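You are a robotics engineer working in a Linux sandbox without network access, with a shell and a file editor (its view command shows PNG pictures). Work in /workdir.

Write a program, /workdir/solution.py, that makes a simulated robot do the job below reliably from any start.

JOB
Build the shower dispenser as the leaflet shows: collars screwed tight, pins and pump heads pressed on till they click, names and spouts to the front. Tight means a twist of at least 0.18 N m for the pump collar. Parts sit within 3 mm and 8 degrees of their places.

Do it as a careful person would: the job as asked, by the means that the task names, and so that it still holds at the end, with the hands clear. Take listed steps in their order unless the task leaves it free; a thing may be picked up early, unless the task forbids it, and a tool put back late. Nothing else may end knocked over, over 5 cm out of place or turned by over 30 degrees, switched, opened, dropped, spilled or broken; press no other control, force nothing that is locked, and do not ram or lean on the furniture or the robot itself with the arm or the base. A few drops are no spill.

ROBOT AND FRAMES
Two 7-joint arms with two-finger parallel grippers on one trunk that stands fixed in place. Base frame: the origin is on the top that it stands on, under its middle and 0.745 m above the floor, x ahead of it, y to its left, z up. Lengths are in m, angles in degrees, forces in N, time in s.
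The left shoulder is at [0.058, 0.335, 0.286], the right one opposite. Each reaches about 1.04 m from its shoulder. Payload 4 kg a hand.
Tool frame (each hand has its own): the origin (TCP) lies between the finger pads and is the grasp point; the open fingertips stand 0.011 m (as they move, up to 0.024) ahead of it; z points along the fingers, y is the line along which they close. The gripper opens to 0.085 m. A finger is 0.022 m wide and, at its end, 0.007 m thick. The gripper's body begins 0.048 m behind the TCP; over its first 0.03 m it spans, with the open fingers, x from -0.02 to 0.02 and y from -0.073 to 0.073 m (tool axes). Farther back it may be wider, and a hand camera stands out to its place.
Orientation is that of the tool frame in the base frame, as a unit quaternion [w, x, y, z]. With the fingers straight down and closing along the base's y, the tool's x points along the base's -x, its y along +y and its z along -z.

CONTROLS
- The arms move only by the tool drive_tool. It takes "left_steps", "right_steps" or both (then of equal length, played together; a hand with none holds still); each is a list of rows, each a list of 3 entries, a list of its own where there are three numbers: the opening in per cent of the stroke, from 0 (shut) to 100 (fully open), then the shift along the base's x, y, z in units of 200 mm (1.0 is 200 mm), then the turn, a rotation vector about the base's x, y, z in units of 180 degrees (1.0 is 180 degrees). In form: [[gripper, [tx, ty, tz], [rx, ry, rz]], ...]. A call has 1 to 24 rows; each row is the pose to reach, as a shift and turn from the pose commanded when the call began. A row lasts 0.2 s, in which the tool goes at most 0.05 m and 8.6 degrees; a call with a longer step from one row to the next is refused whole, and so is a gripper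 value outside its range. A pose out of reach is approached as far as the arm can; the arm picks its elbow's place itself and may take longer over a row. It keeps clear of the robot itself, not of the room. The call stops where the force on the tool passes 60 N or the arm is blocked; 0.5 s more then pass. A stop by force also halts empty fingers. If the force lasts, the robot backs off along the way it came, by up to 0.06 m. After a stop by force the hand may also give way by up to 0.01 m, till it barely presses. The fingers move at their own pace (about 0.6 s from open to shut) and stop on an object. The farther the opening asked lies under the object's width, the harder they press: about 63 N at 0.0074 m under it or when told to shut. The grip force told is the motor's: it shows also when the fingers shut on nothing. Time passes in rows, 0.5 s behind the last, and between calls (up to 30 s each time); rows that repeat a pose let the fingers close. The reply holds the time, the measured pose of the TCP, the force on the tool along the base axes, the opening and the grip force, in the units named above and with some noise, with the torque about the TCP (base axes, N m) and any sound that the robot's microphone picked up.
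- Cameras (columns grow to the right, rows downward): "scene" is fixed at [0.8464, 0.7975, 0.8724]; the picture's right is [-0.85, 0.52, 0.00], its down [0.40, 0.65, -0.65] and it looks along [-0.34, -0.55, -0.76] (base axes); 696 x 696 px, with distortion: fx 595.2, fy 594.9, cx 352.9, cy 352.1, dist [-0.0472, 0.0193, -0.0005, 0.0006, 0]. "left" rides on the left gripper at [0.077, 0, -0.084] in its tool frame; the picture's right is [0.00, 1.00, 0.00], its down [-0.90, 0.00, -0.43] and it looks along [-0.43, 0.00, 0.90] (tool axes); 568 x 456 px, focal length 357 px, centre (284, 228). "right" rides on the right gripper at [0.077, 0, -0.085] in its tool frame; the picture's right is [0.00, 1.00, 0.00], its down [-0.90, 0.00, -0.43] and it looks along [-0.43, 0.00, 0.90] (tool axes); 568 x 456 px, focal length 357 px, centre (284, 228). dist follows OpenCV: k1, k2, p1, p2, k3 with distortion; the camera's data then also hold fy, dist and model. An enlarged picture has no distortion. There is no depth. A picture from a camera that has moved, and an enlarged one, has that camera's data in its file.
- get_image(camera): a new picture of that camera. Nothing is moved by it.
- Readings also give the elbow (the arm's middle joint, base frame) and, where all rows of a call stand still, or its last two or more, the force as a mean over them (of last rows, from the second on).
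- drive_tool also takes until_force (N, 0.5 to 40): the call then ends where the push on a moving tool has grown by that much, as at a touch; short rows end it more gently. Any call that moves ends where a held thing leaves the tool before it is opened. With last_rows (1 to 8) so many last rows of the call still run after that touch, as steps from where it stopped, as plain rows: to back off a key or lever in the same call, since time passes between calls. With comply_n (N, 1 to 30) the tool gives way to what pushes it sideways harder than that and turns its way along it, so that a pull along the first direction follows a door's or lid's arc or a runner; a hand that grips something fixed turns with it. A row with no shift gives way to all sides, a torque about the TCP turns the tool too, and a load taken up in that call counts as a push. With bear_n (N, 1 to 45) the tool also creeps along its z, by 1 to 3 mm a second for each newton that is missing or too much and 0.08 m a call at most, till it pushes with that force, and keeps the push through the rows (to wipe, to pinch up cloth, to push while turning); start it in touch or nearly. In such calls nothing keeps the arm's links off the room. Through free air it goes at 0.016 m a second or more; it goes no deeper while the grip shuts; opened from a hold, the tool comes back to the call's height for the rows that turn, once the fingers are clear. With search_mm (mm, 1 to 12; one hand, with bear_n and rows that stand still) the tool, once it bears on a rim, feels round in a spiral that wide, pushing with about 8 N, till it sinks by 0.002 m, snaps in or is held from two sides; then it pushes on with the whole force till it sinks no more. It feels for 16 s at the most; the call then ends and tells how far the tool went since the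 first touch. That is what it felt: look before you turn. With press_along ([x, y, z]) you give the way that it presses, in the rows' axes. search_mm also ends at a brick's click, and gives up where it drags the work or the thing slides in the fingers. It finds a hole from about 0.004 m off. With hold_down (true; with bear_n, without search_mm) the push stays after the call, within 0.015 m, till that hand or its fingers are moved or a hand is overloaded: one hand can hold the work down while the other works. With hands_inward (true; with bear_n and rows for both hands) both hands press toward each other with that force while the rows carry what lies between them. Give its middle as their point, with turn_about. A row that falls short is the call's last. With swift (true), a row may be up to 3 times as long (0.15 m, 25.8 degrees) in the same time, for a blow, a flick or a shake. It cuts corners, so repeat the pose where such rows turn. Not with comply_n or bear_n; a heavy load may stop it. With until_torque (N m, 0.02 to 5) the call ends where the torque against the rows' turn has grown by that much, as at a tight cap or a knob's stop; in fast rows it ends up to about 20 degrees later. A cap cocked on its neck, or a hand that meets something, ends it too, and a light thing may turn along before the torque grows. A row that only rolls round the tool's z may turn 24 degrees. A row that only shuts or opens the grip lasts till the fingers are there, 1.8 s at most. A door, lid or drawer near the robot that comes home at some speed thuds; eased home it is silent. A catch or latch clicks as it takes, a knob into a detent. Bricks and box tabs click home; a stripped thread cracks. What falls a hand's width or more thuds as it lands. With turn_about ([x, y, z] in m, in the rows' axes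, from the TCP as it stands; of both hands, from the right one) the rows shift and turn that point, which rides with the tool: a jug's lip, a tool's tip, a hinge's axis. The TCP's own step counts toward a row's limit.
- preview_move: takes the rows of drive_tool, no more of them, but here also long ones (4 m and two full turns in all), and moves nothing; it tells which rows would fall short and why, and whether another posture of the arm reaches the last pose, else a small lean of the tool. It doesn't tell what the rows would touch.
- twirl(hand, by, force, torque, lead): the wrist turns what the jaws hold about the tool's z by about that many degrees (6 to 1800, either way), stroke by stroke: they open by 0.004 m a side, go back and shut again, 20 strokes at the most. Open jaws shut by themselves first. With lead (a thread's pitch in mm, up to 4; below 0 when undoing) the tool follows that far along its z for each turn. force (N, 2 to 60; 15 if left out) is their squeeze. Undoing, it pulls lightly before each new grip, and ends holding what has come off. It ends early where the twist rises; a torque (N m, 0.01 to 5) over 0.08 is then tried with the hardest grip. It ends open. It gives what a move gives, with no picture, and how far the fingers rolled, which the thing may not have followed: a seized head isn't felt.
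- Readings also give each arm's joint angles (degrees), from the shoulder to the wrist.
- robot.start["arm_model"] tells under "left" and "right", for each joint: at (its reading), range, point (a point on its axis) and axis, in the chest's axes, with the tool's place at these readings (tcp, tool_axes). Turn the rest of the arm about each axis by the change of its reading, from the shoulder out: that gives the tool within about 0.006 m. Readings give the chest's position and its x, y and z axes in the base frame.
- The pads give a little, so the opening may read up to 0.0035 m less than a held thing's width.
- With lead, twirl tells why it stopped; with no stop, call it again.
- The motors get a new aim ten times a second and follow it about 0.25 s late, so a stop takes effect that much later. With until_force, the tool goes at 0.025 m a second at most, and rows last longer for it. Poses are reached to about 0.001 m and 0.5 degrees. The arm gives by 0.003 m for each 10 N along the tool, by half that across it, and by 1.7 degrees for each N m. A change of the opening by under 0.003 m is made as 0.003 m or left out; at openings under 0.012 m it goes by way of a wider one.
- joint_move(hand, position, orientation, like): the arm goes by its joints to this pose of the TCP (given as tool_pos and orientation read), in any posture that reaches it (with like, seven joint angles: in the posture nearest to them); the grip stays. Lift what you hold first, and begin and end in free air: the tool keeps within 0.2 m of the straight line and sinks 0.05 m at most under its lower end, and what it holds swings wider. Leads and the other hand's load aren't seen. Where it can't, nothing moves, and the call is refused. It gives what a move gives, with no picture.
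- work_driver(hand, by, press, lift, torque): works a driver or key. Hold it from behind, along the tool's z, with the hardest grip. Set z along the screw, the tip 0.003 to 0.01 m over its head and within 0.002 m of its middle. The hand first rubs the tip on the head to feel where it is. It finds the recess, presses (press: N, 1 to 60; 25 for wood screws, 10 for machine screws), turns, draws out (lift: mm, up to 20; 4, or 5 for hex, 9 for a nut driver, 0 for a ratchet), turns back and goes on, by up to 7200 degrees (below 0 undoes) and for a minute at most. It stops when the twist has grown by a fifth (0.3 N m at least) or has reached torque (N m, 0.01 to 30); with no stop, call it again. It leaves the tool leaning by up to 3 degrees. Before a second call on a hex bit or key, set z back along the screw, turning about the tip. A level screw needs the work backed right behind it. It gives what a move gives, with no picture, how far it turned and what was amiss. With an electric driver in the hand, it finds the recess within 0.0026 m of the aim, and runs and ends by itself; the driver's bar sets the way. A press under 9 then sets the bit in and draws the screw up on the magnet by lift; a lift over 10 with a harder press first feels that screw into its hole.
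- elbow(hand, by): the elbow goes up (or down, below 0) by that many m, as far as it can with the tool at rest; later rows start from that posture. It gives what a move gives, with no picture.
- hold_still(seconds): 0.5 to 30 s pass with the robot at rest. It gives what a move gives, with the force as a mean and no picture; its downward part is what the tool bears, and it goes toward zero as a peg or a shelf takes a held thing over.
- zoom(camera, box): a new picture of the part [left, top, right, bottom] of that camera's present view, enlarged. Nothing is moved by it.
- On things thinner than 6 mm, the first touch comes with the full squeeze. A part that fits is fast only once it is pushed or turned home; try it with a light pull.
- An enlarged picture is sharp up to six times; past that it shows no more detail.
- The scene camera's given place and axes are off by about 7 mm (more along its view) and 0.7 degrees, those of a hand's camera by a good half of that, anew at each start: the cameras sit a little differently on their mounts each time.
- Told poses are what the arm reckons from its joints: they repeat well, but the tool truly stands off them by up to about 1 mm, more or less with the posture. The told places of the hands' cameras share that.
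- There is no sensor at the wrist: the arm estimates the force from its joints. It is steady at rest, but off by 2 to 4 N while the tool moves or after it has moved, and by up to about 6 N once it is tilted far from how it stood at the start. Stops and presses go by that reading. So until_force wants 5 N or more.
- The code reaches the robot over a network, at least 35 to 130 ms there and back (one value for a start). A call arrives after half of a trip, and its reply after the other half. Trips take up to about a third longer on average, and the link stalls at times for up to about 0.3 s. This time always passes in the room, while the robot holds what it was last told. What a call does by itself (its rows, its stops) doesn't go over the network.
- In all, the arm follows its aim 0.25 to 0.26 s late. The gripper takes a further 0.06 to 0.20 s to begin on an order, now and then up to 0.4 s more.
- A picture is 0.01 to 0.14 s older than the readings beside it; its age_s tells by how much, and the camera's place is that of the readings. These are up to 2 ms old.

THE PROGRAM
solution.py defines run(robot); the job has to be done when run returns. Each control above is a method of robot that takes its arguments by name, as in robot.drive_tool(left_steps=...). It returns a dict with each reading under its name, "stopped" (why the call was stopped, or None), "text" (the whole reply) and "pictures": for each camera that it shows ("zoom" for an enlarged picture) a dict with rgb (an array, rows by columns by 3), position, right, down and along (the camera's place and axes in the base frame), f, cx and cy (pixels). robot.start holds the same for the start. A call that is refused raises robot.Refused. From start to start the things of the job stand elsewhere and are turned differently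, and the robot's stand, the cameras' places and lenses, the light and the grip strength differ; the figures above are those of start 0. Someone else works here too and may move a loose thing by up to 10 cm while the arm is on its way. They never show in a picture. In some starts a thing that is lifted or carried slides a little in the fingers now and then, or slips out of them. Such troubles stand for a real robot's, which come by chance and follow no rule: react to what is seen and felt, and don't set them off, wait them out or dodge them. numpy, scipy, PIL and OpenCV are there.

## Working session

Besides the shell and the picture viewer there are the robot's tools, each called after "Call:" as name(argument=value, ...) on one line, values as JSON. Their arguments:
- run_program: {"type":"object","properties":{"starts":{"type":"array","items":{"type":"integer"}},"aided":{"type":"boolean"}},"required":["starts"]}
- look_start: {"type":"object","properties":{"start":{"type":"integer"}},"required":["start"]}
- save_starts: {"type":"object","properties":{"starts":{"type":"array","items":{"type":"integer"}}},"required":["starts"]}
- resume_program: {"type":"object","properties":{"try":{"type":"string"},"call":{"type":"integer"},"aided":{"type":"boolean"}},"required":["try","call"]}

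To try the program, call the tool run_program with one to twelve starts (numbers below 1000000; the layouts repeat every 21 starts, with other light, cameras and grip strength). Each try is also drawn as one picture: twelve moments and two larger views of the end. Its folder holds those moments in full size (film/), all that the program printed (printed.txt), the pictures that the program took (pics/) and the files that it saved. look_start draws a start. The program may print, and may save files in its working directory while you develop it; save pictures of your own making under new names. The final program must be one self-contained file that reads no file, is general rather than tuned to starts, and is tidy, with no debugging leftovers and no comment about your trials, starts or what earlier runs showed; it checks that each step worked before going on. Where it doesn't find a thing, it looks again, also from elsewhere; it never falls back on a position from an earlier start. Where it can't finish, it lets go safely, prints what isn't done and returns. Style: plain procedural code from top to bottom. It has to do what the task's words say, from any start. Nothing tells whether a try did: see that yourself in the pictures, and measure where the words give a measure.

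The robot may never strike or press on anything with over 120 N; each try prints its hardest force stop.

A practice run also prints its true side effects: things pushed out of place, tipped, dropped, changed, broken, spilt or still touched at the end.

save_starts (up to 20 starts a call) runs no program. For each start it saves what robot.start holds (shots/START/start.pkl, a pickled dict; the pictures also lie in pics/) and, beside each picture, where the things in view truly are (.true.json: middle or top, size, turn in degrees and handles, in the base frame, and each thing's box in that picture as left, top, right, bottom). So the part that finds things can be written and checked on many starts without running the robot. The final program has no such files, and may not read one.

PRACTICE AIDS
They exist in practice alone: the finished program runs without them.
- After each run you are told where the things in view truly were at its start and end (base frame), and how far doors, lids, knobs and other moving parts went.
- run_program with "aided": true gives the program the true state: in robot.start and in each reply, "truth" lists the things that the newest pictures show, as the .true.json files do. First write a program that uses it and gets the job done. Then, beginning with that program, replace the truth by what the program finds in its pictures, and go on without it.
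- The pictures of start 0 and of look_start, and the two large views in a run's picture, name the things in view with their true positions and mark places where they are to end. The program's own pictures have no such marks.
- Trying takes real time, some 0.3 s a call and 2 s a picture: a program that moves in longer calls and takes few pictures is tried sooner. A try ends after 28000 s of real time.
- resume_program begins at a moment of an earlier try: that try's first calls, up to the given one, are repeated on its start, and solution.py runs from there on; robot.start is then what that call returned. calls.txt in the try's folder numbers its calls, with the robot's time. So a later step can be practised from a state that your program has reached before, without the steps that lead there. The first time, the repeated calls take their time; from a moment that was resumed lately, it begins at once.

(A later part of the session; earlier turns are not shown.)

```bash
cd /workdir; cat dev/p0_head.py dev/p1_geom.py dev/p2_parts.py
```

```text
"""Builds the shower dispenser as its leaflet shows. Lengths are in mm and angles in degrees."""
import itertools
import re

import cv2
import numpy as np
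from scipy.spatial.transform import Rotation

# ---------------------------------------------------------------- frames

def unit(v):
    v = np.asarray(v, float)
    return v / np.maximum(np.linalg.norm(v, axis=-1, keepdims=True), 1e-12)


def frame(p=(0, 0, 0), rot=None):
    T = np.eye(4)
    T[:3, 3] = p
    if rot is not None:
        T[:3, :3] = rot
    return T


def shift(x, y, z):
    return frame((x, y, z))


def turn(axis, degrees):
    axis = np.eye(3)['xyz'.index(axis)] if isinstance(axis, str) else unit(axis)
    return frame(rot=cv2.Rodrigues(axis * np.radians(degrees))[0])


def inverse(T):
    return frame(-T[:3, :3].T @ T[:3, 3], T[:3, :3].T)


def apply(T, points):
    return np.asarray(points, float) @ T[:3, :3].T + T[:3, 3]


def rotvec(rot):
    return Rotation.from_matrix(rot[:3, :3]).as_rotvec()


def angle(a, b):
    return float(np.degrees(np.arccos(np.clip(unit(a) @ unit(b), -1, 1))))


def heading(v):
    return float(np.degrees(np.arctan2(v[1], v[0])))


def wrap(degrees):
    return (degrees + 180) % 360 - 180


def nudge(T, twist):
    """Shift T and turn it about its own origin; both are given in the outer frame."""
    return frame(T[:3, 3] + twist[:3], cv2.Rodrigues(np.asarray(twist[3:6], float))[0] @ T[:3, :3])


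def between(A, B, share):
    return nudge(A, share * np.r_[B[:3, 3] - A[:3, 3], rotvec(B[:3, :3] @ A[:3, :3].T)])


def raised(T, height):
    return shift(0, 0, height) @ T


def gap(A, B):
    """Distance in mm and angle in degrees between two frames."""
    return float(np.linalg.norm(A[:3, 3] - B[:3, 3])), float(np.degrees(np.linalg.norm(rotvec(A[:3, :3] @ B[:3, :3].T))))


# ---------------------------------------------------------------- solids

def box(x0, x1, y0, y1, z0, z1, fillet=0.0, cut=False, edges=True):
    lo, hi = np.minimum([x0, y0, z0], [x1, y1, z1]), np.maximum([x0, y0, z0], [x1, y1, z1])
    return dict(round=False, lo=lo.astype(float), hi=hi.astype(float), fillet=fillet, cut=cut, edges=edges)


def rod(r, z0, z1, x=0.0, y=0.0, fillet=0.0, cut=False, edges=True):
    return dict(box(x - r, x + r, y - r, y + r, z0, z1, fillet, cut, edges), round=True)


HULLS = {}


def bounds(solids):
    """The box round a list of solids."""
    if id(solids) not in HULLS:
        whole = [s for s in solids if not s['cut']]
        lo, hi = np.min([s['lo'] for s in whole], 0), np.max([s['hi'] for s in whole], 0)
        HULLS[id(solids)] = dict(box(lo[0], hi[0], lo[1], hi[1], lo[2], hi[2]), of=solids)
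    return HULLS[id(solids)]


def lattice(*steps):
    return np.array(list(itertools.product(*steps)), float)


CUBE = lattice((0, 1), (0, 1), (0, 1))


def corners(solid, margin=0.0):
    return solid['lo'] - margin + CUBE * (solid['hi'] - solid['lo'] + 2 * margin)


def depth_in(solid, points):
    """How deep the points lie in a solid (below zero: outside)."""
    half = (solid['hi'] - solid['lo']) / 2
    d = np.abs(points - (solid['hi'] + solid['lo']) / 2)
    if solid['round']:
        q = np.stack([np.hypot(d[..., 0], d[..., 1]) - half[0], d[..., 2] - half[2]], -1)
    else:
        q = d - half
    return -np.linalg.norm(np.maximum(q, 0), axis=-1) - np.minimum(q.max(-1), 0)


def filled(solids, points):
    inside = np.zeros(len(points), bool)
    for s in solids:
        hit = depth_in(s, points) > 0
        inside = inside & ~hit if s['cut'] else inside | hit
    return inside


def ray_span(solid, origin, rays, margin):
    """Where the rays origin + t * ray enter and leave a solid that is shrunk by margin."""
    lo, hi = solid['lo'] + margin, solid['hi'] - margin
    safe = np.where(np.abs(rays) < 1e-9, 1e-9, rays)
    a, b = (lo - origin) / safe, (hi - origin) / safe
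    near, far = np.minimum(a, b), np.maximum(a, b)
    if not solid['round']:
        return near.max(1), far.min(1)
    o, d = origin[:2] - (lo[:2] + hi[:2]) / 2, safe[:, :2]
    dd, od = (d * d).sum(1), d @ o
    root = od ** 2 - dd * (o @ o - ((hi[0] - lo[0]) / 2) ** 2)
    reach = np.sqrt(np.maximum(root, 0))
    enter, leave = np.maximum((-od - reach) / dd, near[:, 2]), np.minimum((-od + reach) / dd, far[:, 2])
    return enter, np.where(root > 0, leave, enter - 1)


def hidden(solids, eye, points, margin=0.25):
    """Which points the solids hide from the eye; all in the solids' frame."""
    rays = points - eye
    cuts = [ray_span(s, eye, rays, -abs(margin)) for s in solids if s['cut']]
    out = np.zeros(len(points), bool)
    for s in solids:
        if not s['cut']:
            enter, leave = ray_span(s, eye, rays, margin + (0.42 * s['fillet'] if margin > 0 else 0))
            leave = np.minimum(leave, 1)
            for a, b in cuts + cuts[::-1]:
                enter = np.where((a <= enter) & (b > enter), b, enter)
            out |= (enter < leave) & (leave > 0)
    return out


def shape(solids, step=2.0, keep=None):
    """Solids with samples of their edges: place, tangent, the normals of both faces, and radius."""
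    rows, eye = [], np.eye(3)

    def add(points, tangent, n1, n2, radius, side=0):
        columns = [np.broadcast_to(v, points.shape) for v in (points, tangent, n1, n2)]
        rows.append(np.column_stack(columns + [np.full(len(points), radius), np.full(len(points), side)]))

    def spread(a, b):
        n = max(int((b - a) / step + 0.37), 1)
        return a + (b - a) * (np.arange(n) + 0.5) / n

    for s in solids:
        if not s['edges']:
            continue
        middle, half, f = (s['lo'] + s['hi']) / 2, (s['hi'] - s['lo']) / 2, s['fillet']
        sign = -1 if s['cut'] else 1
        if s['round']:
            phi = np.linspace(0, 2 * np.pi, max(int(6.3 * half[0] / step + 0.37), 16), endpoint=False)
            out = np.column_stack([np.cos(phi), np.sin(phi), 0 * phi])
            for end in (-1, 1):
                add(middle + out * (half[0] - f) + eye[2] * end * (half[2] - f), np.cross(eye[2], out), out * sign, eye[2] * end, f)
                if not s['cut']:
                    add(middle + np.outer(spread(f - half[2], half[2] - f), eye[2]), eye[2], eye[0], eye[1], half[0], end)
            continue
        for k in range(3):
            i, j = (k + 1) % 3, (k + 2) % 3
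            for a in (-1, 1):
                for b in (-1, 1):
                    corner = middle + eye[i] * a * (half[i] - f) + eye[j] * b * (half[j] - f)
                    flip = [sign if axis != 2 else 1 for axis in (i, j)]
                    add(corner + np.outer(spread(f - half[k], half[k] - f), eye[k]), eye[k], eye[i] * a * flip[0], eye[j] * b * flip[1], f)
    rows = np.vstack(rows)
    P, n1, n2, radius, side = rows[:, :3], rows[:, 6:9], rows[:, 9:12], rows[:, 12:13], rows[:, 13]
    corner = P + radius * (n1 + n2)
    quarters = [filled(solids, corner + 0.2 * (a * n1 + b * n2)) for a, b in ((-1, -1), (-1, 1), (1, -1), (1, 1))]
    real = (side != 0) | (quarters[0] & ~quarters[1] & ~quarters[2] & ~quarters[3])
    if keep is not None:
        real &= keep(P)
    rows = rows[real]
    lo, hi = bounds(solids)['lo'], bounds(solids)['hi']
    return dict(solids=solids, P=rows[:, :3], T=rows[:, 3:6], n1=rows[:, 6:9], n2=rows[:, 9:12], radius=rows[:, 12], side=rows[:, 13],
                own=np.ones(len(rows), bool), lo=lo, hi=hi, core=(lo + hi) / 2)


def skin(solids, step):
    """Points all over the faces of the solids."""
    points = []
    for s in solids:
        if not s['cut']:
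            half = (s['hi'] - s['lo']) / 2
            u = np.stack(np.meshgrid(*[np.linspace(-1, 1, int(2 * h / step) + 2) for h in half]), -1).reshape(-1, 3)
            u = u[np.abs(u).max(1) == 1]
            if s['round']:
                u[:, :2] = unit(u[:, :2]) * np.abs(u[:, :2]).max(1, keepdims=True)
            points.append(s['lo'] + half * (1 + u))
    return np.vstack(points)
# ---------------------------------------------------------------- the kit
# The work frame lies on the mat under the middle pocket: x points to the dispenser's front, y along its bar.

MAT_TOP = 12.0
POCKETS = {'green': -62.0, 'orange': 0.0, 'blue': 62.0}
SIDES = (-1, 1)
DOWN = turn('y', 180)

MAT = shape([box(-75, 215, -385, 385, -MAT_TOP, 0)], 12)
BASE = shape(
    [box(-28.8, 85.7, -111.8, 111.8, 0, 5.6), box(34.9, 86, -95, 95, 5.6, 11), box(37.6, 83.5, -91.2, 91.2, 5.6, 11, cut=True),
     box(23, 27, -111.8, 111.8, 5.6, 33.8), box(-28.8, -23, -111.8, 111.8, 5.6, 51.7)]
    + [s for k in SIDES for s in (box(-23, 23, k * 85, k * 111.8, 5.6, 69.5), rod(9.8, 69.5, 88.8, 0, k * 100), box(-23, 23, k * 23, k * 39, 5.6, 33.6),
                                  rod(4.4, 87.6, 88.8, 0, k * 100, cut=True), rod(3.4, 86, 87.6, 0, k * 100, cut=True))]
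    + [s for k in SIDES for y in POCKETS.values() for s in (box(27, 35.8, y + k * 22.8, y + k * 25.9, 5.6, 25.8),
                                                            box(33.2, 35.8, y + k * 19.8, y + k * 22.8, 5.6, 25.8))])
STOPS = [box(x, x + 26, k * 96, k * 121, 0, 8) for x in (-38, 69) for k in SIDES] + [box(-28.8, 85.7, -111.8, 111.8, -12, 5.6)]
LEAFLET = shape([box(-5, 0, -210, 210, 0, 297)]
                + [box(-1, 0, y + 1, y + 100, z + 1, z + 86, cut=True) for y in (-202, -101, 0, 101) for z in (8, 95, 182)], 8)
LEANING = turn('y', -30)
TRUNK = [rod(55, 0, 100), box(-130, 45, -35, 35, 50, 105), rod(28, 100, 1200, -20)]


def rest(pose, holder=(), by_holder=False):
    """A way for a part to lie: its pose over the surface, the wooden holder under it in the part's frame, and whether that is the plainer to see."""
    return dict(pose=pose, holder=list(holder), by_holder=by_holder)


def kind(solids, core, turns, rests, grips, step, keep=None, **facts):
    """core is a point in the part's bulk; turns tells how many turns about z leave it the same, 0 for a round part.

    A grip is a point between the pads, a turn that takes y to the closing line, the width, and how far the fingertips reach past the point.
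    Among the facts: entry is how far over its place the part begins to be guided, drop how far over it it may be let go,
    and lean how far the tool may lean as it puts the part in; a part that clicks or is screwed stops at rests_at till then.
    """
    body = dict(shape(solids, step, keep), core=np.array(core, float))
    for way in rests:
        way['body'] = both = shape(solids + [s for s in way['holder'] if s['edges']], step, keep)
        on_part = np.max([depth_in(s, both['P'] + both['radius'][:, None] * both['n1']) for s in solids], 0) > -0.05
        both.update(core=both['core'] if way['by_holder'] else body['core'], own=on_part != way['by_holder'])
    return dict({'squeeze': 8, 'rests_at': 0, 'clicks': False, **facts}, body=body, core=body['core'], size=float(np.linalg.norm(body['hi'] - body['lo'])),
                turns=turns, rests=rests, anyhow=dict(rest(None), body=body), grips=grips)


def lying(height, tilt=90, axis='y'):
    return rest(shift(0, 0, height) @ turn(axis, tilt))


UPRIGHT = np.eye(4)
ALONG_X, ALONG_Y, ALONG_Z = turn('z', 90), np.eye(4), turn('x', 90)
ALL_ROUND = [turn('z', yaw) for yaw in range(0, 180, 30)]
LABEL_ROWS = [19, 21, 23]
PIN_TUBE = [rod(6.5, -23, 0)]
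KINDS = dict(
    trough=kind([box(-22, 22, -90, 90, 0, 3)]
                + [s for k in SIDES for s in (box(k * 19, k * 22, -90, 90, 3, 16), box(-19, 19, k * 87, k * 90, 3, 16))],
                (0, 0, 8), 2, [rest(UPRIGHT), lying(16, 180), lying(22)],
                [((k * 20.5, y, 12), ALONG_X, 3, 4) for y in (12, -12, 35, -35, 60, -60) for k in SIDES], 3, entry=6, drop=3, lean=16),
    grid=kind([box(-18, 18, -86, 86, 15, 21)] + [box(k * 15, k * 18, -86, 86, 0, 15) for k in SIDES]
              + [box(-15, 15, k * y - 2.8, k * y + 2.8, 15, 21, cut=True) for y in (23.3, 70, 79.3) for k in SIDES],
              (0, 0, 15), 2, [rest(UPRIGHT), lying(21, 180), lying(18)],
              [((0, y, 16), ALONG_X, 36, 4) for y in (0, 20, -20, 42, -42, 62, -62)], 3, entry=13, drop=9, lean=16),
    plate=kind([box(-2.5, 2.5, -22, 22, 0, 30, 0.8)], (0, 0, 18), 1,
               [rest(UPRIGHT, [box(i * 2.9, i * 8, k * 11, k * 19, 0, 9, edges=False) for i in SIDES for k in SIDES]), lying(2.5)],
               [((0, 0, 25), ALONG_X, 5, 4), ((0, 0, 24), ALONG_Y, 44, 4), ((0, 0, 15), ALONG_Z, 30, 4)], 1.2, entry=22, drop=8, lean=76),
    bottle=kind([box(-22, 22, -22, 22, 0, 82, 2.5), rod(11, 82, 103.2), rod(7.5, 102, 103.2, cut=True)], (0, 0, 45), 4, [rest(UPRIGHT), lying(22)],
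                [((0, 0, z), line, 44, 12) for z in (68, 52) for line in (ALONG_X, ALONG_Y)], 2, lambda P: (np.hypot(P[:, 0], P[:, 1]) > 14) | (P[:, 2] > 88),
                entry=64, drop=3, lean=46, squeeze=5),
    bar=kind([box(-17.9, 17.9, -111.9, 111.9, 0, 5.9)] + [rod(13.4, 4.9, 5.9, 0, y, cut=True) for y in POCKETS.values()]
             + [rod(4.5, 4.9, 5.9, 0, k * 100, cut=True) for k in SIDES], (0, 0, 3), 2,
             [rest(shift(0, 0, 10), [box(i * 10, i * 23, k * 70, k * 95, -10, 3, edges=False) for i in SIDES for k in SIDES]), rest(UPRIGHT)],
             [((0, y, 3), ALONG_X, 36, 3.5) for y in (0, 31, -31)], 2.5, entry=22, drop=4, lean=16),
    pin=kind([rod(7.5, 0, 11), rod(6, 11, 12.5), rod(3, -20, 0, fillet=1)], (0, 0, 6), 0,
             [rest(shift(0, 0, 23), PIN_TUBE), lying(7.5), lying(12.5, 180)],
             [((0, 0, z), line, across, 4.5) for z, across in ((6, 15), (8, 15), (-12, 6)) for line in ALL_ROUND] + [((0, 0, -3.7), ALONG_Z, 32.5, 4.5)],
             1, entry=21, drop=10, lean=61, rests_at=7, clicks=True),
    pump=kind([rod(10.5, 0, 1.3), rod(6, 1.3, 20, fillet=0.8), rod(3.5, 20, 31, fillet=1), rod(7, -29, 0), rod(2.5, -96, -29)], (0, 0, 10), 0,
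              [rest(shift(0, 0, 98), [rod(11.1, -98, 0)], True), lying(10.5, 85.2)],
              [((0, 0, z), line, across, 8) for z, across in ((12, 12), (-15, 14)) for line in ALL_ROUND], 1.5, entry=96, drop=12, lean=61),
    collar=kind([rod(14.5, 0, 19), rod(13.3, 19, 20), rod(6.4, 17, 20, cut=True)], (0, 0, 12), 0, [rest(UPRIGHT), lying(20, 180), lying(14.5)],
                [((0, 0, 11), line, 29, 7) for line in ALL_ROUND] + [((0, 0, 10), ALONG_Z, 20, 7)], 1.2, entry=46, drop=10, lean=61, rests_at=7),
    head=kind([rod(12, 0, 10), rod(13, 10, 18.3, fillet=2.5), box(0, 50, -3.4, 3.4, 12.3, 16.8, 1)], (0, 0, 11), 1,
              [rest(UPRIGHT), lying(18.3, 180), lying(13, 90, 'x'), lying(13, -90, 'x')],
              [((0, 0, 11), turn('z', yaw), 26, 7) for yaw in (0, 30, -30)] + [((0, 0, 9.2), ALONG_Z, 18.3, 7)], 1.2, entry=11, drop=8, lean=61, rests_at=7, clicks=True),
    tube=kind([rod(6.5, 0, 23), rod(3.6, 21, 23, cut=True)], (0, 0, 12), 0, [rest(UPRIGHT)], [], 1))


def new_part(name, kind_name, colour, place=None, onto=None):
    return dict(KINDS[kind_name], name=name, kind=kind_name, colour=colour, place=place, onto=onto,
                pose=None, rest=None, holder=None, grip=None, lost_near=None, fast=False, done=False, failed=[])


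def kit():
    """The parts in the leaflet's order, each with its place in the work frame and the part that it goes onto."""
    trough = new_part('drip trough', 'trough', 'white', shift(60.4, 0, 6))
    parts = [trough, new_part('drip grid', 'grid', 'black', shift(60.4, 0, 9), trough)]
    parts += [new_part(c + ' name plate', 'plate', c, shift(30.05, y, 12)) for c, y in POCKETS.items()]
    row = [new_part(c + ' bottle', 'bottle', c, shift(0, y, 6)) for c, y in POCKETS.items()]
    parts += row + [new_part('locking bar', 'bar', 'black', shift(0, 0, 89))]
    parts += [new_part(name + ' pin', 'pin', 'red', shift(0, y, 95)) for name, y in (('first', -100), ('second', 100))]
    for name, colour, z in (('pump', 'white', 111.3), ('collar', 'chrome', 95), ('head', 'black', 132)):
        layer = [new_part('%s of the %s bottle' % (name, c), name, colour, shift(0, POCKETS[c], z), onto) for c, onto in zip(POCKETS, row)]
        parts, row = parts + layer, layer if name == 'pump' else row
    return parts


# ---------------------------------------------------------------- the gripper

MOUNT = frame((76.75, 0, -85), Rotation.from_euler('zyx', [90, -25.5, 0], degrees=True).as_matrix())
STROKE = 85.0


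def fingertip(opening):
    """How far the fingertips stand ahead of the tool point."""
    return float(np.sqrt(57.15 ** 2 - (opening / 2 - 6) ** 2) - 33.1)


def fingers(opening):
    g, tip = opening / 2, fingertip(opening)
    return [s for k in SIDES for s in (
        box(-11, 11, k * g, k * (g + 6.7), tip - 37.5, tip), box(-7.5, 7.5, k * (g + 6.7), k * (g + 12.7), tip - 38, tip - 7),
        box(-19.5, 19.5, k * g, k * (g + 14), tip - 58, tip - 38), box(-14, 14, k * (g + 14), k * (g + 31), tip - 60, tip - 40),
        box(-19.5, 19.5, 0, k * max(g + 31, 62), -100, max(tip - 58, -48)))]


HAND = [rod(39, -170, -98), box(-55, -30, -14, 14, -122, -83), box(35, 99, -14, 14, -122, -83), box(35, 79, -47, 47, -168, -139)]


def pads(opening):
    """The finger pads without their rounded corners and their hidden backs."""
    g, tip = opening / 2 + 0.05, fingertip(opening)
    return shape([box(-11, 11, k * g, k * (g + 6.6), tip - 37.5, tip) for k in SIDES], 1.0,
                 lambda P: ~((P[:, 2] > tip - 4) & (np.abs(P[:, 0]) > 7)) & ~((np.abs(P[:, 1]) > g + 2) & (P[:, 0] < 10) & (P[:, 2] < tip - 1)))
```

```bash
cd /workdir; cat dev/p3_fit.py dev/p3b_search.py
```

```text
# ---------------------------------------------------------------- fitting shapes to pictures

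EYES = {}


def as_view(picture, name):
    u, _, vt = np.linalg.svd(np.column_stack([picture['right'], picture['down'], picture['along']]))
    rgb = np.asarray(picture['rgb'])
    return dict(name=name, told=frame(np.array(picture['position']) * 1000, u @ vt), f=picture['f'],
                centre=np.array([picture['cx'], picture['cy']]) - 0.5, rgb=rgb,
                soft=cv2.GaussianBlur(np.sqrt(rgb.astype(np.float32) + 12) * 20, (0, 0), 0.8), blockers=[], like={}, mat=np.zeros((0, 2)))


def camera(view):
    return view['told'] @ EYES.get(view['name'], np.eye(4))


def project(view, points):
    c = apply(inverse(camera(view)), points)
    return c[..., :2] / np.maximum(c[..., 2:], 1e-3) * view['f'] + view['centre']


def on_level(view, pixels, z):
    """Where the rays through these pixels meet the level z."""
    C = camera(view)
    flat = (np.asarray(pixels, float) - view['centre']) / view['f']
    rays = np.concatenate([flat, np.ones_like(flat[..., :1])], -1) @ C[:3, :3].T
    return C[:3, 3] + rays * (z - C[2, 3]) / np.minimum(rays[..., 2:], -1e-3)


def in_picture(view, pixels, border=2):
    h, w = view['rgb'].shape[:2]
    return (pixels[..., 0] > border) & (pixels[..., 0] < w - 1 - border) & (pixels[..., 1] > border) & (pixels[..., 1] < h - 1 - border)


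def sample(image, pixels):
    flat = pixels.reshape(-1, 2).astype(np.float32)
    flat = np.vstack([flat, np.zeros((-len(flat) % 1000, 2), np.float32)]).reshape(-1, 1000, 2)
    values = cv2.remap(image, flat, None, cv2.INTER_LINEAR, borderMode=cv2.BORDER_REPLICATE)
    return values.reshape((-1,) + image.shape[2:])[:pixels[..., 0].size].reshape(pixels.shape[:-1] + image.shape[2:])


def covered(view, points, others=(), margin=0.25):
    """Which points the fingers or the other shapes hide in this view."""
    eye, out = camera(view)[:3, 3], np.zeros(len(points), bool)
    for solids, T in list(view['blockers']) + list(others):
        back = inverse(T)
        origin, local = apply(back, eye), apply(back, points)
        near = hidden([bounds(solids)], origin, local, min(margin, 0))
        if near.any():
            out[near] |= hidden(solids, origin, local[near], margin)
    return out


def seen_edges(body, eye, every=1):
    """The edge samples that a shape turns to the eye: points, tangents, outward ways and outline flags, in its own frame."""
    P, tangent, n1, n2, radius, side = (body[k][::every] for k in ('P', 'T', 'n1', 'n2', 'radius', 'side'))
    toward = unit(eye - P)
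    across = unit(np.cross(tangent, toward))
    face1, face2 = (n1 * toward).sum(1) > 0, (n2 * toward).sum(1) > 0
    outline = (face1 != face2) | (side != 0)
    across *= np.where(side != 0, side, np.sign((across * (n1 + n2)).sum(1)) + 0.0)[:, None]
    ok = (outline | (face1 & face2 & (radius < 0.9))) & (np.abs((tangent * toward).sum(1)) < 0.97)
    points = P + radius[:, None] * np.where(outline[:, None], across, unit(n1 + n2))
    ok[ok] = ~hidden(body['solids'], eye, points[ok])
    return points[ok], tangent[ok], across[ok], (outline & body['own'][::every])[ok], np.flatnonzero(ok)


def edge_points(view, body, T, others=()):
    """The visible edge samples of a shape at pose T: points, pixels, outward picture normals and outline flags."""
    local, tangent, across, outline, index = seen_edges(body, apply(inverse(T), camera(view)[:3, 3]))
    X = apply(T, local)
    pixels = project(view, X)
    ok = in_picture(view, pixels, 3)
    ok[ok] = ~covered(view, X[ok], others)
    X, pixels = X[ok], pixels[ok]
    along = project(view, X + 0.1 * tangent[ok] @ T[:3, :3].T) - pixels
    normal = unit(np.column_stack([-along[:, 1], along[:, 0]]))
    outward = ((project(view, X + 0.1 * across[ok] @ T[:3, :3].T) - pixels) * normal).sum(1)
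    return X, pixels, normal * np.where(outward < 0, -1, 1)[:, None], outline[ok], index[ok]


def find_edges(view, pixels, normal, reach):
    """Offset along each normal of the likeliest edge within reach pixels, and its strength."""
    steps = np.arange(-int(reach) - 3, int(reach) + 4)
    along = np.column_stack([-normal[:, 1], normal[:, 0]])
    line = pixels[:, None] + steps[:, None] * normal[:, None]
    profile = sum(sample(view['soft'], line + k * along[:, None]) for k in (-1.5, 0, 1.5)) / 3
    slope = np.linalg.norm(profile[:, 2:] - profile[:, :-2], axis=2) / 2
    left, middle, right = slope[:, :-2], slope[:, 1:-1], slope[:, 2:]
    offset = steps[2:-2] + 0.5 * (left - right) / np.minimum(left - 2 * middle + right, -1e-6)
    worth = np.where((middle > left) & (middle >= right), middle ** 0.7 * np.exp(-np.minimum((offset / reach) ** 2, 20)), 0)
    best, rows = worth.argmax(1), np.arange(len(pixels))
    found = worth[rows, best] > 0
    return np.where(found, offset[rows, best], 0), np.where(found, middle[rows, best], 0)


def edge_rows(view, body, T, reach, others=()):
    """For each visible edge sample: its point, the way that it would move, how far (mm), and a weight."""
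    X, pixels, normal, _, index = edge_points(view, body, T, others)
    if len(X) == 0:
        return X, X, np.zeros(0), np.zeros(0), index
    C = camera(view)
    local = apply(inverse(C), X)
    scale = view['f'] / local[:, 2]
    reach = max(reach * np.median(scale), 1.2)
    offset, strength = find_edges(view, pixels, normal, reach)
    way = np.column_stack([normal, -(normal * local[:, :2]).sum(1) / local[:, 2]]) @ C[:3, :3].T
    weight = np.clip((strength - 1.5) / 6, 0, 1) / (1 + (offset / (0.4 * reach)) ** 2) ** 2
    return X, way, offset / scale, weight, index


def fit(pairs, T, spread=(5, 5, 5, 5, 5, 5), reaches=(3, 2, 1.2, 0.7, 0.4, 0.3), others=(), axes=None, prior=None):
    """Move shapes together till their edges lie on the edges in the views that they are paired with.

    spread tells how far it may be from prior along and about the given axes (mm, degrees).
    Gives the pose, the share of its visible edges that were found, and their number.
    """
    prior = T if prior is None else prior
    basis = np.kron(np.eye(2), np.eye(3) if axes is None else axes[:3, :3])
    sigma = np.maximum(np.r_[spread[:3], np.radians(spread[3:])], 1e-6)
    share, count = 0.0, 0
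    for reach in reaches:
        X, way, error, weight, _ = (np.concatenate(c) for c in zip(*[edge_rows(v, body, T, reach, others) for v, body in pairs]))
        count = len(X)
        if count < 8:
            return T, 0.0, count
        J = np.column_stack([way, np.cross(X - T[:3, 3], way)]) @ basis
        off = np.r_[T[:3, 3] - prior[:3, 3], rotvec(T[:3, :3] @ prior[:3, :3].T)] @ basis
        w = weight / (0.35 + 0.5 * reach) ** 2
        step = np.linalg.solve(J.T @ (J * w[:, None]) + np.diag(sigma ** -2), J.T @ (w * error) - off / sigma ** 2)
        T = nudge(T, basis @ step)
        share = float(np.mean(np.minimum(weight * 2.5, 1)))
    return T, share, count


def fair_shares(normal):
    """Weights under which the few edge samples that run one way count nearly as much as the many that run another."""
    return 1 / (((normal @ normal.T) ** 8).sum(1) + 0.1 * len(normal))


def scan(view, body, T, shifts, slack, others=()):
    """How well a shape's edges lie within slack mm of the view's edges, for each of many shifts from T."""
    X, _, normal, _, _ = edge_points(view, body, T, others)
    if len(X) < 10:
        return np.zeros(len(shifts))
    X, normal = X[::len(X) // 200 + 1], normal[::len(X) // 200 + 1]
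    reach = round(max(slack * view['f'] / np.median(np.linalg.norm(X - camera(view)[:3, 3], axis=1)), 1))
    if reach not in view['like']:
        view['like'][reach] = cv2.GaussianBlur(view['soft'], (0, 0), reach / 2)
    image, at = view['like'][reach], project(view, X + shifts[:, None])
    across, along = (np.linalg.norm(sample(image, at + reach * way) - sample(image, at - reach * way), axis=2)
                     for way in (normal, normal[:, ::-1] * [-1, 1]))
    lift = np.maximum(across - along - 2, 0)
    return np.average(lift / (lift + 12), 1, fair_shares(normal))


def align(view, body, T, step, yaws=(0,), others=()):
    """The best of the poses that lie up to six steps aside from T and are turned by one of yaws."""
    core, shifts = apply(T, body['core']), step * lattice(range(-6, 7), range(-6, 7), [0])
    turned = [shift(*core) @ turn('z', yaw) @ shift(*-core) @ T for yaw in yaws]
    scores = np.array([scan(view, body, U, shifts, step, others) for U in turned])
    row, column = np.unravel_index(scores.argmax(), scores.shape)
    return shift(*shifts[column]) @ turned[row]
# ---------------------------------------------------------------- searching pictures

def ramp(value, low, high):
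    return np.clip((value - low) / (high - low), 0, 1)


def likeness(view, colour):
    """For each pixel, how much it looks like the colour, from 0 to 1."""
    if colour not in view['like']:
        R, G, B = np.log(cv2.GaussianBlur(view['rgb'].astype(np.float32), (0, 0), 0.7) + 6).transpose(2, 0, 1)
        light, tint = (R + G + B) / 3, cv2.GaussianBlur(G - (R + B) / 2, (0, 0), 1)
        plain = 1 - ramp(np.maximum(np.abs(R - B - 0.1), 2 * np.abs(tint)), 0.35, 0.55)
        mat_light, mat_tint = np.median(light), 0.09
        if len(view['mat']) > 60:
            lights, tints = sample(light, view['mat']), sample(tint, view['mat'])
            mat_tint = np.clip(np.percentile(tints, 60), 0.03, 0.15)
            mat_light = np.percentile(lights[np.argsort(np.abs(tints - mat_tint))[:len(tints) // 3]], 65)
        grey = plain * ramp(mat_tint - tint, 0.03, 0.065)
        view['like'][colour] = dict(
            green=lambda: ramp(np.minimum(G - R, G - B), 0.14, 0.32),
            blue=lambda: ramp(np.minimum(B - R - 0.1, B - G + 0.05), 0.1, 0.3),
            orange=lambda: ramp(np.minimum(R - G, G - B), 0.13, 0.3),
            wood=lambda: ramp(np.minimum(R - G + 0.05, G - B), 0.14, 0.26),
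            red=lambda: ramp(np.minimum(R + B - 2 * G, R - G - 0.1), 0.15, 0.4),
            black=lambda: np.maximum(plain * ramp(mat_light - light, 0.35, 0.7), grey * ramp(mat_light - light, -0.25, -0.05)),
            white=lambda: np.maximum(ramp(mat_tint - tint, 0.03, 0.065) * ramp(light - mat_light, -0.2, 0.05), ramp(light - mat_light, 0.25, 0.45)),
            mat=lambda: plain * ramp(cv2.GaussianBlur(tint, (0, 0), 2) - np.median(tint), 0.02, 0.05),
            chrome=lambda: np.maximum(ramp(mat_tint - tint, 0.03, 0.065), ramp(light - mat_light, 0.25, 0.45)), paper=lambda: plain)[colour]().astype(np.float32)
    return view['like'][colour]


OUTLINED = ('green', 'blue', 'orange', 'wood', 'red', 'black', 'mat')


def silhouette(view, colour):
    """A view in which the outlines of things of the colour stand out over all other edges."""
    if colour in OUTLINED and 'outlined ' + colour not in view['like']:
        view['like']['outlined ' + colour] = np.dstack([0.15 * view['soft'], 80 * likeness(view, colour)])
    return dict(view, soft=view['like'].get('outlined ' + colour, view['soft']))


def evidence(view, colour, pixels):
    """Maps over a grid of pixels: for 16 outward ways of an outline, then for 8 ways of an inner edge."""
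    spacing = np.linalg.norm(np.diff(pixels[len(pixels) // 2], axis=0), axis=1)[len(pixels) // 2]
    h, w = view['rgb'].shape[:2]
    lo = np.clip(pixels.reshape(-1, 2).min(0).astype(int) - 8, 0, [w - 2, h - 2])
    hi = np.clip(pixels.reshape(-1, 2).max(0).astype(int) + 8, lo + 2, [w, h])
    crop = np.dstack([view['soft'][lo[1]:hi[1], lo[0]:hi[0]], likeness(view, colour)[lo[1]:hi[1], lo[0]:hi[0]]])
    flat = sample(cv2.GaussianBlur(crop, (0, 0), float(np.clip(0.4 * spacing, 0.1, 8))), pixels - lo)
    gx, gy = (cv2.Sobel(flat, cv2.CV_32F, 1 - k, k, scale=1 / 8) for k in (0, 1))
    xx, xy, yy = ((a[..., :3] * b[..., :3]).sum(2) for a, b in ((gx, gx), (gx, gy), (gy, gy)))
    maps = np.zeros((24,) + xx.shape, np.float32)
    for k in range(8):
        c, s = float(np.cos(k * np.pi / 8)), float(np.sin(k * np.pi / 8))
        power = np.maximum(c * c * xx + 2 * c * s * xy + s * s * yy, 0)
        edge = ramp(np.sqrt(power) - 1.3 * np.sqrt(np.maximum(xx + yy - power, 0)), 1, 9)
        maps[16 + k] = maps[k] = maps[8 + k] = edge
        if colour in OUTLINED:
            fall = -3.5 * (c * gx[..., 3] + s * gy[..., 3])
            maps[k], maps[8 + k] = (0.5 * edge + 0.5 * np.clip(sign * fall, 0, 1) for sign in (1, -1))
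    maps = np.array([0.6 * cv2.blur(cv2.dilate(m, np.ones((3, 3))), (3, 3)) + 0.4 * m for m in maps])
    maps[:, ~in_picture(view, pixels)] = 0.15
    return maps


def about_z(yaws):
    return [turn('z', yaw) for yaw in yaws]


def search(view, body, colour, pose, turns, centre, radius, others=(), fineness=55):
    """The best place within radius of centre for a shape that lies as in pose and takes one of the turns about its core: (score, pose)."""
    eye, middle = camera(view)[:3, 3], apply(pose, body['core'])
    size = float(np.linalg.norm(body['hi'] - body['lo']))
    step = max(size / fineness, 1.0, radius / 40)
    n = int((radius * 1.2 + 1.3 * np.linalg.norm(body['P'] - body['core'], axis=1).max()) / step) + 3
    x, y = np.meshgrid(centre[0] + step * np.arange(-n, n + 1), centre[1] + step * np.arange(-n, n + 1))
    places = np.stack([x, y, np.full(x.shape, middle[2])], -1)
    pixels = project(view, places)
    aside, spread = np.maximum(np.abs(x - centre[0]), np.abs(y - centre[1])), max(int(0.08 * size / step), 4)
    like = (sample(likeness(view, colour), pixels) > 0.6) & in_picture(view, pixels) & (aside <= radius + spread * step)
    if like.any():
        like[like] = ~covered(view, places[like] + [0, 0, 3], others, -2)
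    free = (cv2.dilate(like.astype(np.uint8), np.ones((2 * spread + 1,) * 2)) > 0) & (aside <= radius)
    for solids, T in others if free.any() else ():
        local = apply(inverse(T), places[free])
        if depth_in(bounds(solids), local).max(initial=0) > 0:
            free[free] = ~filled(solids, local)
    if not free.any():
        return 0.0, None
    maps = evidence(view, colour, pixels)
    offsets = ((places[free, :2] - centre[:2]) / step).astype(np.float32)
    best = 0.0, None
    for turned in turns:
        T = shift(centre[0], centre[1], middle[2]) @ turned @ shift(*-middle) @ pose
        local, tangent, across, outline, _ = seen_edges(body, apply(inverse(T), eye), len(body['P']) // 260 + 1)
        X = apply(T, np.stack([local, local + 0.1 * tangent, local + 0.1 * across]))
        stretch = (eye[2] - middle[2]) / np.maximum(eye[2] - X[..., 2:], 1)
        at, ahead, beside = eye[:2] + stretch * (X[..., :2] - eye[:2])
        normal = (ahead - at)[:, ::-1] * [-1, 1]
        normal *= np.sign(((beside - at) * normal).sum(1))[:, None]
        way = np.round(np.arctan2(normal[:, 1], normal[:, 0]) * 8 / np.pi).astype(np.int32) % 16
        cells = ((at - centre[:2]) / step + n + 0.5).astype(np.float32)[:, :, None] + stretch[0].astype(np.float32)[:, :, None] * offsets.T
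        cells = np.clip(cells, 0, 2 * n).astype(np.int32)
        index = (np.where(outline, way, 16 + way % 8)[:, None] * (2 * n + 1) + cells[:, 1]) * (2 * n + 1) + cells[:, 0]
        weight = np.where(outline, 1.0, 0.6).astype(np.float32)
        score = weight @ maps.take(index) / max(weight.sum(), 1)
        if score.max() > best[0]:
            best = float(score.max()), shift(*offsets[score.argmax()] * step, 0) @ T
    return best


def agreement(view, body, colour, T, others=()):
    """How well a shape at T agrees with a view, from 0 to 1, and what share of its edges the view shows."""
    X, pixels, normal, outline, _ = edge_points(view, body, T, others)
    eye = camera(view)[:3, 3]
    shown = len(X) / max(len(seen_edges(body, apply(inverse(T), eye))[0]), 1)
    if len(X) < 10:
        return 0.0, shown
    scale = view['f'] / np.median(np.linalg.norm(X - eye, axis=1))
    along = normal[:, ::-1] * [-1, 1]

    def slope(at, way):
        return np.linalg.norm(sum(sample(view['soft'], at + way + k * along) - sample(view['soft'], at - way + k * along) for k in (-1, 1)), axis=1) / 4

    slack = max(0.4 * scale, 0.7)
    spots = [pixels + k * slack * normal for k in (-1, -0.5, 0, 0.5, 1)]
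    edge = ramp(np.max([slope(at, normal) - 1.3 * slope(at, along) for at in spots], 0), 1, 5)
    score = np.average(edge, weights=np.where(outline, 1, 0.5) * fair_shares(normal))
    if colour in OUTLINED and outline.any():
        inside, outside = (sample(likeness(view, colour), pixels[outline] + k * max(1.2 * scale, 1.8) * normal[outline]).mean() for k in SIDES)
        score *= ramp(inside, 0.05, 0.45) * (1 - 0.4 * ramp(outside - inside, -0.2, 0))
    return float(score), shown
```

```bash
cd /workdir; cat dev/p4_arm.py dev/p5_move.py
```

```text
# ---------------------------------------------------------------- the arms

HANDS = ('left', 'right')
SWIVELS = np.arange(-60, 61, 12)
STATE = {}
ARMS = {}


def command(name, **arguments):
    reply = getattr(STATE['robot'], name)(**arguments)
    STATE['clicks'] += 'snap' in str(reply.get('heard')) or 'click' in str(reply.get('heard'))
    if 'time_s' in reply:
        STATE.update(reply=reply, steady=name == 'hold_still')
    return reply


def tool(hand):
    w, x, y, z = STATE['reply'][hand + '_orientation']
    return frame(np.array(STATE['reply'][hand + '_tool_pos']) * 1000, Rotation.from_quat([x, y, z, w]).as_matrix())


def joints(hand):
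    return np.array(STATE['reply'][hand + '_joint angles'], float)


def width(hand):
    return STATE['reply'][hand + '_gripper_width'] * 1000


def forward(hand, q):
    """Tool frames, joint points and joint axes for rows of joint angles."""
    arm, q = ARMS[hand], np.atleast_2d(q)
    R, p = np.tile(np.eye(3), (len(q), 1, 1)), np.zeros((len(q), 3))
    points, axes = [], []
    for point, axis, change in zip(arm['point'], arm['axis'], np.radians(q - arm['at']).T):
        points.append(R @ point + p)
        axes.append(R @ axis)
        K = np.cross(np.eye(3), axis)
        R = R @ (np.eye(3) + np.sin(change)[:, None, None] * K + (1 - np.cos(change))[:, None, None] * (K @ K))
        p = points[-1] - R @ point
    T = np.tile(np.eye(4), (len(q), 1, 1))
    T[:, :3, :3], T[:, :3, 3] = R, p
    return T @ arm['tool'], np.stack(points, 1), np.stack(axes, 1)


def read_arms(start):
    """Take over the arms' models, and the lengths and senses that they have when stretched upright."""
    chest = frame(np.array(start['chest position']) * 1000, np.array(start['chest axes']).T)
    for hand in HANDS:
        model = start['arm_model'][hand]
        rot = Rotation.from_matrix(np.array(model['tool_axes']).T).as_matrix()
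        arm = ARMS[hand] = dict(at=np.array(model['at']), range=np.array(model['range']), axis=unit(np.array(model['axis']) @ chest[:3, :3].T),
                                point=apply(chest, np.array(model['point']) * 1000), tool=chest @ frame(np.array(model['tcp']) * 1000, rot))
        T, points, axes = (a[0] for a in forward(hand, np.zeros(7)))
        arm.update(shoulder=np.r_[points[0, :2], points[1, 2]], lengths=np.diff([points[1, 2], points[3, 2], points[5, 2], T[2, 3]]),
                   sense=np.sign(axes[np.arange(7), [2, 1, 2, 1, 2, 1, 2]]), upright=T[:3, :3], aim=tool(hand), opening=STROKE)


def settle(hand, q, T, rounds=3):
    """The joint angles nearest to the rows of q that put the tool at T."""
    for _ in range(rounds):
        now, points, axes = forward(hand, q)
        spin = Rotation.from_matrix(T[:3, :3] @ now[:, :3, :3].transpose(0, 2, 1)).as_rotvec()
        error = np.concatenate([T[:3, 3] - now[:, :3, 3], spin * 300], 1)
        J = np.concatenate([np.cross(axes, now[:, None, :3, 3] - points), axes * 300], 2)
        q = q + np.degrees(J @ np.linalg.solve(J.transpose(0, 2, 1) @ J + 25 * np.eye(6), error[..., None]))[..., 0]
    return q


def room(hand, q):
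    """How far the nearest joint is from its limit."""
    limits = ARMS[hand]['range']
    return np.minimum(q - limits[:, 0], limits[:, 1] - q).min(-1)


def zyz(R):
    first = np.arctan2(R[:, 1, 2], R[:, 0, 2])
    middle = np.arccos(np.clip(R[:, 2, 2], -1, 1))
    both = np.arctan2(R[:, 1, 0] - R[:, 0, 1], R[:, 0, 0] + R[:, 1, 1])
    angles = np.degrees(np.column_stack([first, middle, both - first]))
    return angles, angles * [1, -1, 1] + [180, 0, 180]


def postures(hand, T):
    """Elbow-up joint angles that reach T, with a cost for each, the cheapest first."""
    arm = ARMS[hand]
    upper, lower, last = arm['lengths']
    reach = T[:3, 3] - last * T[:3, 2] - arm['shoulder']
    far, along = np.linalg.norm(reach), unit(reach)
    if not upper - lower + 50 < far < upper + lower - 8:
        return np.zeros((0, 7)), np.zeros(0)
    side = unit(np.cross([0, 0, 1], along))
    swivel = np.radians(SWIVELS)[:, None]
    out = np.cos(swivel) * np.cross(along, side) + np.sin(swivel) * side
    lift = np.arccos((upper ** 2 + far ** 2 - lower ** 2) / (2 * upper * far))
    bend = 180 - np.degrees(np.arccos((upper ** 2 + lower ** 2 - far ** 2) / (2 * upper * lower)))
    z, y = np.cos(lift) * along + np.sin(lift) * out, np.cross(out, along)
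    R = np.stack([np.cross(y, z), y, z], 2)
    wrists = zyz((R @ turn('y', bend)[:3, :3]).transpose(0, 2, 1) @ T[:3, :3] @ arm['upright'].T)
    q = np.vstack([np.column_stack([s, np.full(len(s), bend), w]) for s in zyz(R) for w in wrists])
    q, swivel = wrap(q * arm['sense']), np.tile(SWIVELS, 4)
    ok = (room(hand, q) > 0) & (np.abs(q[:, 2]) < 110)
    if not ok.any():
        return np.zeros((0, 7)), np.zeros(0)
    q, swivel = settle(hand, q[ok], T), swivel[ok]
    spare = room(hand, q)
    cost = (swivel / 40) ** 2 + (np.maximum(35 - spare, 0) / 18) ** 2 + (np.maximum(25 - np.abs(q[:, 5]), 0) / 12) ** 2 + (q[:, 4] / 150) ** 2
    near = np.linalg.norm(apply(T, lattice([0], [0], (0, -100, -200)))[:, :2] - arm['shoulder'][:2], axis=1).min()
    cost += (max(45 - bend, 0) / 16) ** 2 + (max(240 - near, 0) / 25) ** 2
    order = [i for i in np.argsort(cost) if spare[i] > 4]
    return q[order], cost[order]


# ---------------------------------------------------------------- what stands where

FIXED = {}
PARTS = []
CLOUDS = {}
TABLE = [box(-1500, 1500, -1500, 1500, -100, 0)], np.eye(4)
BEHIND_TRUNK = [box(-1000, -20, -28, 28, 0, 1200)], np.eye(4)


def standing(*skip):
    """Solids and poses of all that is known to stand on the table, but for the given parts and their holders."""
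    rest_of_kit = [p for p in PARTS if not any(p is s for s in skip)]
    return (list(FIXED.values()) + [(p['body']['solids'], p['pose']) for p in rest_of_kit if p['pose'] is not None]
            + [p['holder'] for p in rest_of_kit if p['holder']])


def support(point):
    """The height of the mat or the table under a point."""
    if 'mat' in FIXED and depth_in(MAT['solids'][0], apply(inverse(FIXED['mat'][1]), point) * [1, 1, 0] - [0, 0, 1]) > 0:
        return MAT_TOP
    return 0.0


def arm_points(hand, q):
    """Points along the upper arm, the forearm and the wrist for rows of joint angles."""
    T, points, _ = forward(hand, q)
    knots = [points[:, 1], points[:, 3], points[:, 5], T[:, :3, 3] - 200 * T[:, :3, 2]]
    spans = (np.linspace(0.35, 1, 7), np.linspace(0.1, 1, 8), np.linspace(0.3, 1, 3))
    return np.concatenate([a + k * (b - a) for a, b, span in zip(knots, knots[1:], spans) for k in span])


def arm_solids(hand):
    links = [box(x - 45, x + 45, y - 45, y + 45, z - 45, z + 45) for x, y, z in arm_points(hand, joints(hand))]
    return [(links, np.eye(4)), (HAND + fingers(width(hand)), tool(hand))]


def robot_feet():
    return [(TRUNK, np.eye(4))] + [([rod(48, 0, 330, *arm['shoulder'][:2])], np.eye(4)) for arm in ARMS.values()]


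def surroundings(part=None):
    """All that a hand has to keep clear of while it holds or grips the part, but for the other arm."""
    return standing(part) + ([part['holder']] if part and part['holder'] else []) + [TABLE, BEHIND_TRUNK] + robot_feet()


def obstacles(hand, part=None):
    return surroundings(part) + arm_solids(HANDS[hand == 'left'])


def hand_cloud(opening):
    """Points on the gripper in the tool frame, each with the room that it needs."""
    key = round(opening * 2) / 2
    if key not in CLOUDS:
        solids = fingers(key)
        tips = [s for s in solids if s['hi'][2] > fingertip(key) - 10]
        groups = (skin(tips, 3.5), 0), (skin([s for s in solids if s['hi'][2] < fingertip(key) - 10], 8), 2), (skin(HAND, 12), 6)
        CLOUDS[key] = np.vstack([np.column_stack([points, np.full(len(points), need)]) for points, need in groups])
    return CLOUDS[key]


def clearance(cloud, world, enough=25.0):
    """The least room between points, each with its need, and the solids of the world; enough at the most."""
    least, low, high = enough, (cloud[:, :3] - cloud[:, 3:]).min(0), (cloud[:, :3] + cloud[:, 3:]).max(0)
    for solids, T in world:
        hull = bounds(solids)
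        reach = apply(T, corners(hull))
        if (reach.min(0) > high + least).any() or (reach.max(0) < low - least).any():
            continue
        near = cloud[cloud[:, 2] - cloud[:, 3] < reach[:, 2].max() + least]
        local = apply(inverse(T), near[:, :3])
        close = -depth_in(hull, local) - near[:, 3] < least
        if close.any():
            least = min(least, *((-depth_in(s, local[close]) - near[close, 3]).min() for s in solids if not s['cut']))
    return float(least)


def part_cloud(part, step=6):
    points = skin(part['body']['solids'], step)
    return np.column_stack([points, np.zeros(len(points))])


def placed(cloud, poses):
    return np.vstack([np.column_stack([apply(T, cloud[:, :3]), cloud[:, 3]]) for T in poses])


def arm_cloud(hand, q):
    points = arm_points(hand, q)
    return np.column_stack([points, np.full(len(points), 60)])


# ---------------------------------------------------------------- moving

def drive(hand, poses, **options):
    """Lead the tool through the poses, one a row. Gives why it was stopped, or None."""
    arm = ARMS[hand]
    for first in range(0, len(poses), 24):
        aim, chunk = arm['aim'], poses[first:first + 24]
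        rows = [[float(np.clip(arm['opening'] / STROKE * 100, 0, 100)), ((T[:3, 3] - aim[:3, 3]) / 200).tolist(),
                 (rotvec(T[:3, :3] @ aim[:3, :3].T) / np.pi).tolist()] for T in chunk]
        stopped = command('drive_tool', **{hand + '_steps': rows}, **options)['stopped']
        arm['aim'] = tool(hand) if stopped else chunk[-1]
        if stopped:
            return stopped
    return None


def glide(hand, T, pace=35.0, **options):
    """Go straight to T, by pace mm a row."""
    start = ARMS[hand]['aim']
    far, turned = gap(start, T)
    count = int(max(far / pace, turned / 7)) + 1
    return drive(hand, [between(start, T, (k + 1) / count) for k in range(count)], **options)


def set_opening(hand, opening):
    ARMS[hand]['opening'] = float(np.clip(opening, 0, STROKE))
    drive(hand, [ARMS[hand]['aim']])


def swing(hand, q, halvings=2):
    """Go by the joints to the posture q, in halves where the whole way is refused. Gives why it was stopped, or None."""
    T = forward(hand, q)[0][0]
    x, y, z, w = Rotation.from_matrix(T[:3, :3]).as_quat()
    try:
        stopped = command('joint_move', hand=hand, position=(T[:3, 3] / 1000).tolist(), orientation=[w, x, y, z], like=q.tolist())['stopped']
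    except STATE['robot'].Refused:
        if not halvings:
            return 'refused'
        return swing(hand, (q + joints(hand)) / 2, halvings - 1) or swing(hand, q, halvings - 1)
    ARMS[hand]['aim'] = tool(hand) if stopped else T
    return stopped


def lifted(hand, q, level):
    """The posture like q with the tool at the level, drawn in toward the shoulder as far as its reach asks."""
    arm, T = ARMS[hand], forward(hand, q)[0][0]
    if level < T[2, 3] + 1:
        return q
    goal = raised(T, level - T[2, 3])
    wrist = goal[:3, 3] - arm['lengths'][2] * goal[:3, 2] - arm['shoulder']
    spare = np.sqrt(max((arm['lengths'][:2].sum() - 10) ** 2 - wrist[2] ** 2, 0)) - np.linalg.norm(wrist[:2])
    goal[:2, 3] += min(spare, 0) * unit(wrist[:2])
    for share in (0.33, 0.67, 1):
        q = settle(hand, np.atleast_2d(q), between(T, goal, share), 2)[0]
    return q


def way_room(hand, a, b, cloud, world):
    """The least room on the way by the joints from posture a to posture b."""
    path = a + np.linspace(0, 1, int(np.abs(b - a).max() / 3) + 4)[:, None] * (b - a)
    if room(hand, b) < min(room(hand, a), 1) - 0.1:
        return -100.0
    least = clearance(arm_cloud(hand, path), world)
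    return least if least < 0 else min(least, clearance(placed(cloud, forward(hand, path)[0]), world))


def travel(hand, T, part=None):
    """Bring the tool to T over all that is known, with the part that it holds. Tells whether it got there."""
    world, here, start = obstacles(hand, part), tool(hand), joints(hand)
    cloud = hand_cloud(width(hand))[::3]
    if part:
        cloud = np.vstack([cloud, placed(part_cloud(part, 8), [part['grip']])])
    far, turned = gap(here, T)
    if far < 90 and turned < 25:
        end = settle(hand, start[None], T)[0]
        if room(hand, end) > 8 and way_room(hand, start, end, cloud, world) > (2 if far < 25 else 6):
            return not glide(hand, T)
    options, costs = postures(hand, T)
    options = options[np.argsort(costs + np.abs(options - start).max(1) / 150)]
    options = [q for q in options[:12] if clearance(arm_cloud(hand, q), world) > 0][:4]
    best, route = 2.0, None
    for level, end in itertools.product((0, 110, 145) * bool(part) + (180, 220, 270, 330, 400, 480), options):
        a, b = lifted(hand, start, level), lifted(hand, end, level)
        least = way_room(hand, a, b, cloud, world)
        if least > best and min(way_room(hand, start, a, cloud, world), way_room(hand, b, end, cloud, world)) > -6:
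            best, route = least, (a, b)
            if least > 16:
                break
    if route is None:
        return False
    if route[0] is not start and glide(hand, forward(hand, route[0])[0][0]):
        return False
    if swing(hand, route[1]):
        return False
    return not (gap(ARMS[hand]['aim'], T)[0] > 0.5 and glide(hand, T))


def park(hand):
    """Take an arm up and aside, out of the other arm's way and of the scene camera's view."""
    shoulder = ARMS[hand]['shoulder']
    T = shift(shoulder[0], shoulder[1], 430) @ turn('z', 70 * np.sign(shoulder[1])) @ shift(340, 0, 0) @ turn('z', 180) @ DOWN
    return gap(tool(hand), T)[0] < 5 or travel(hand, T)
```

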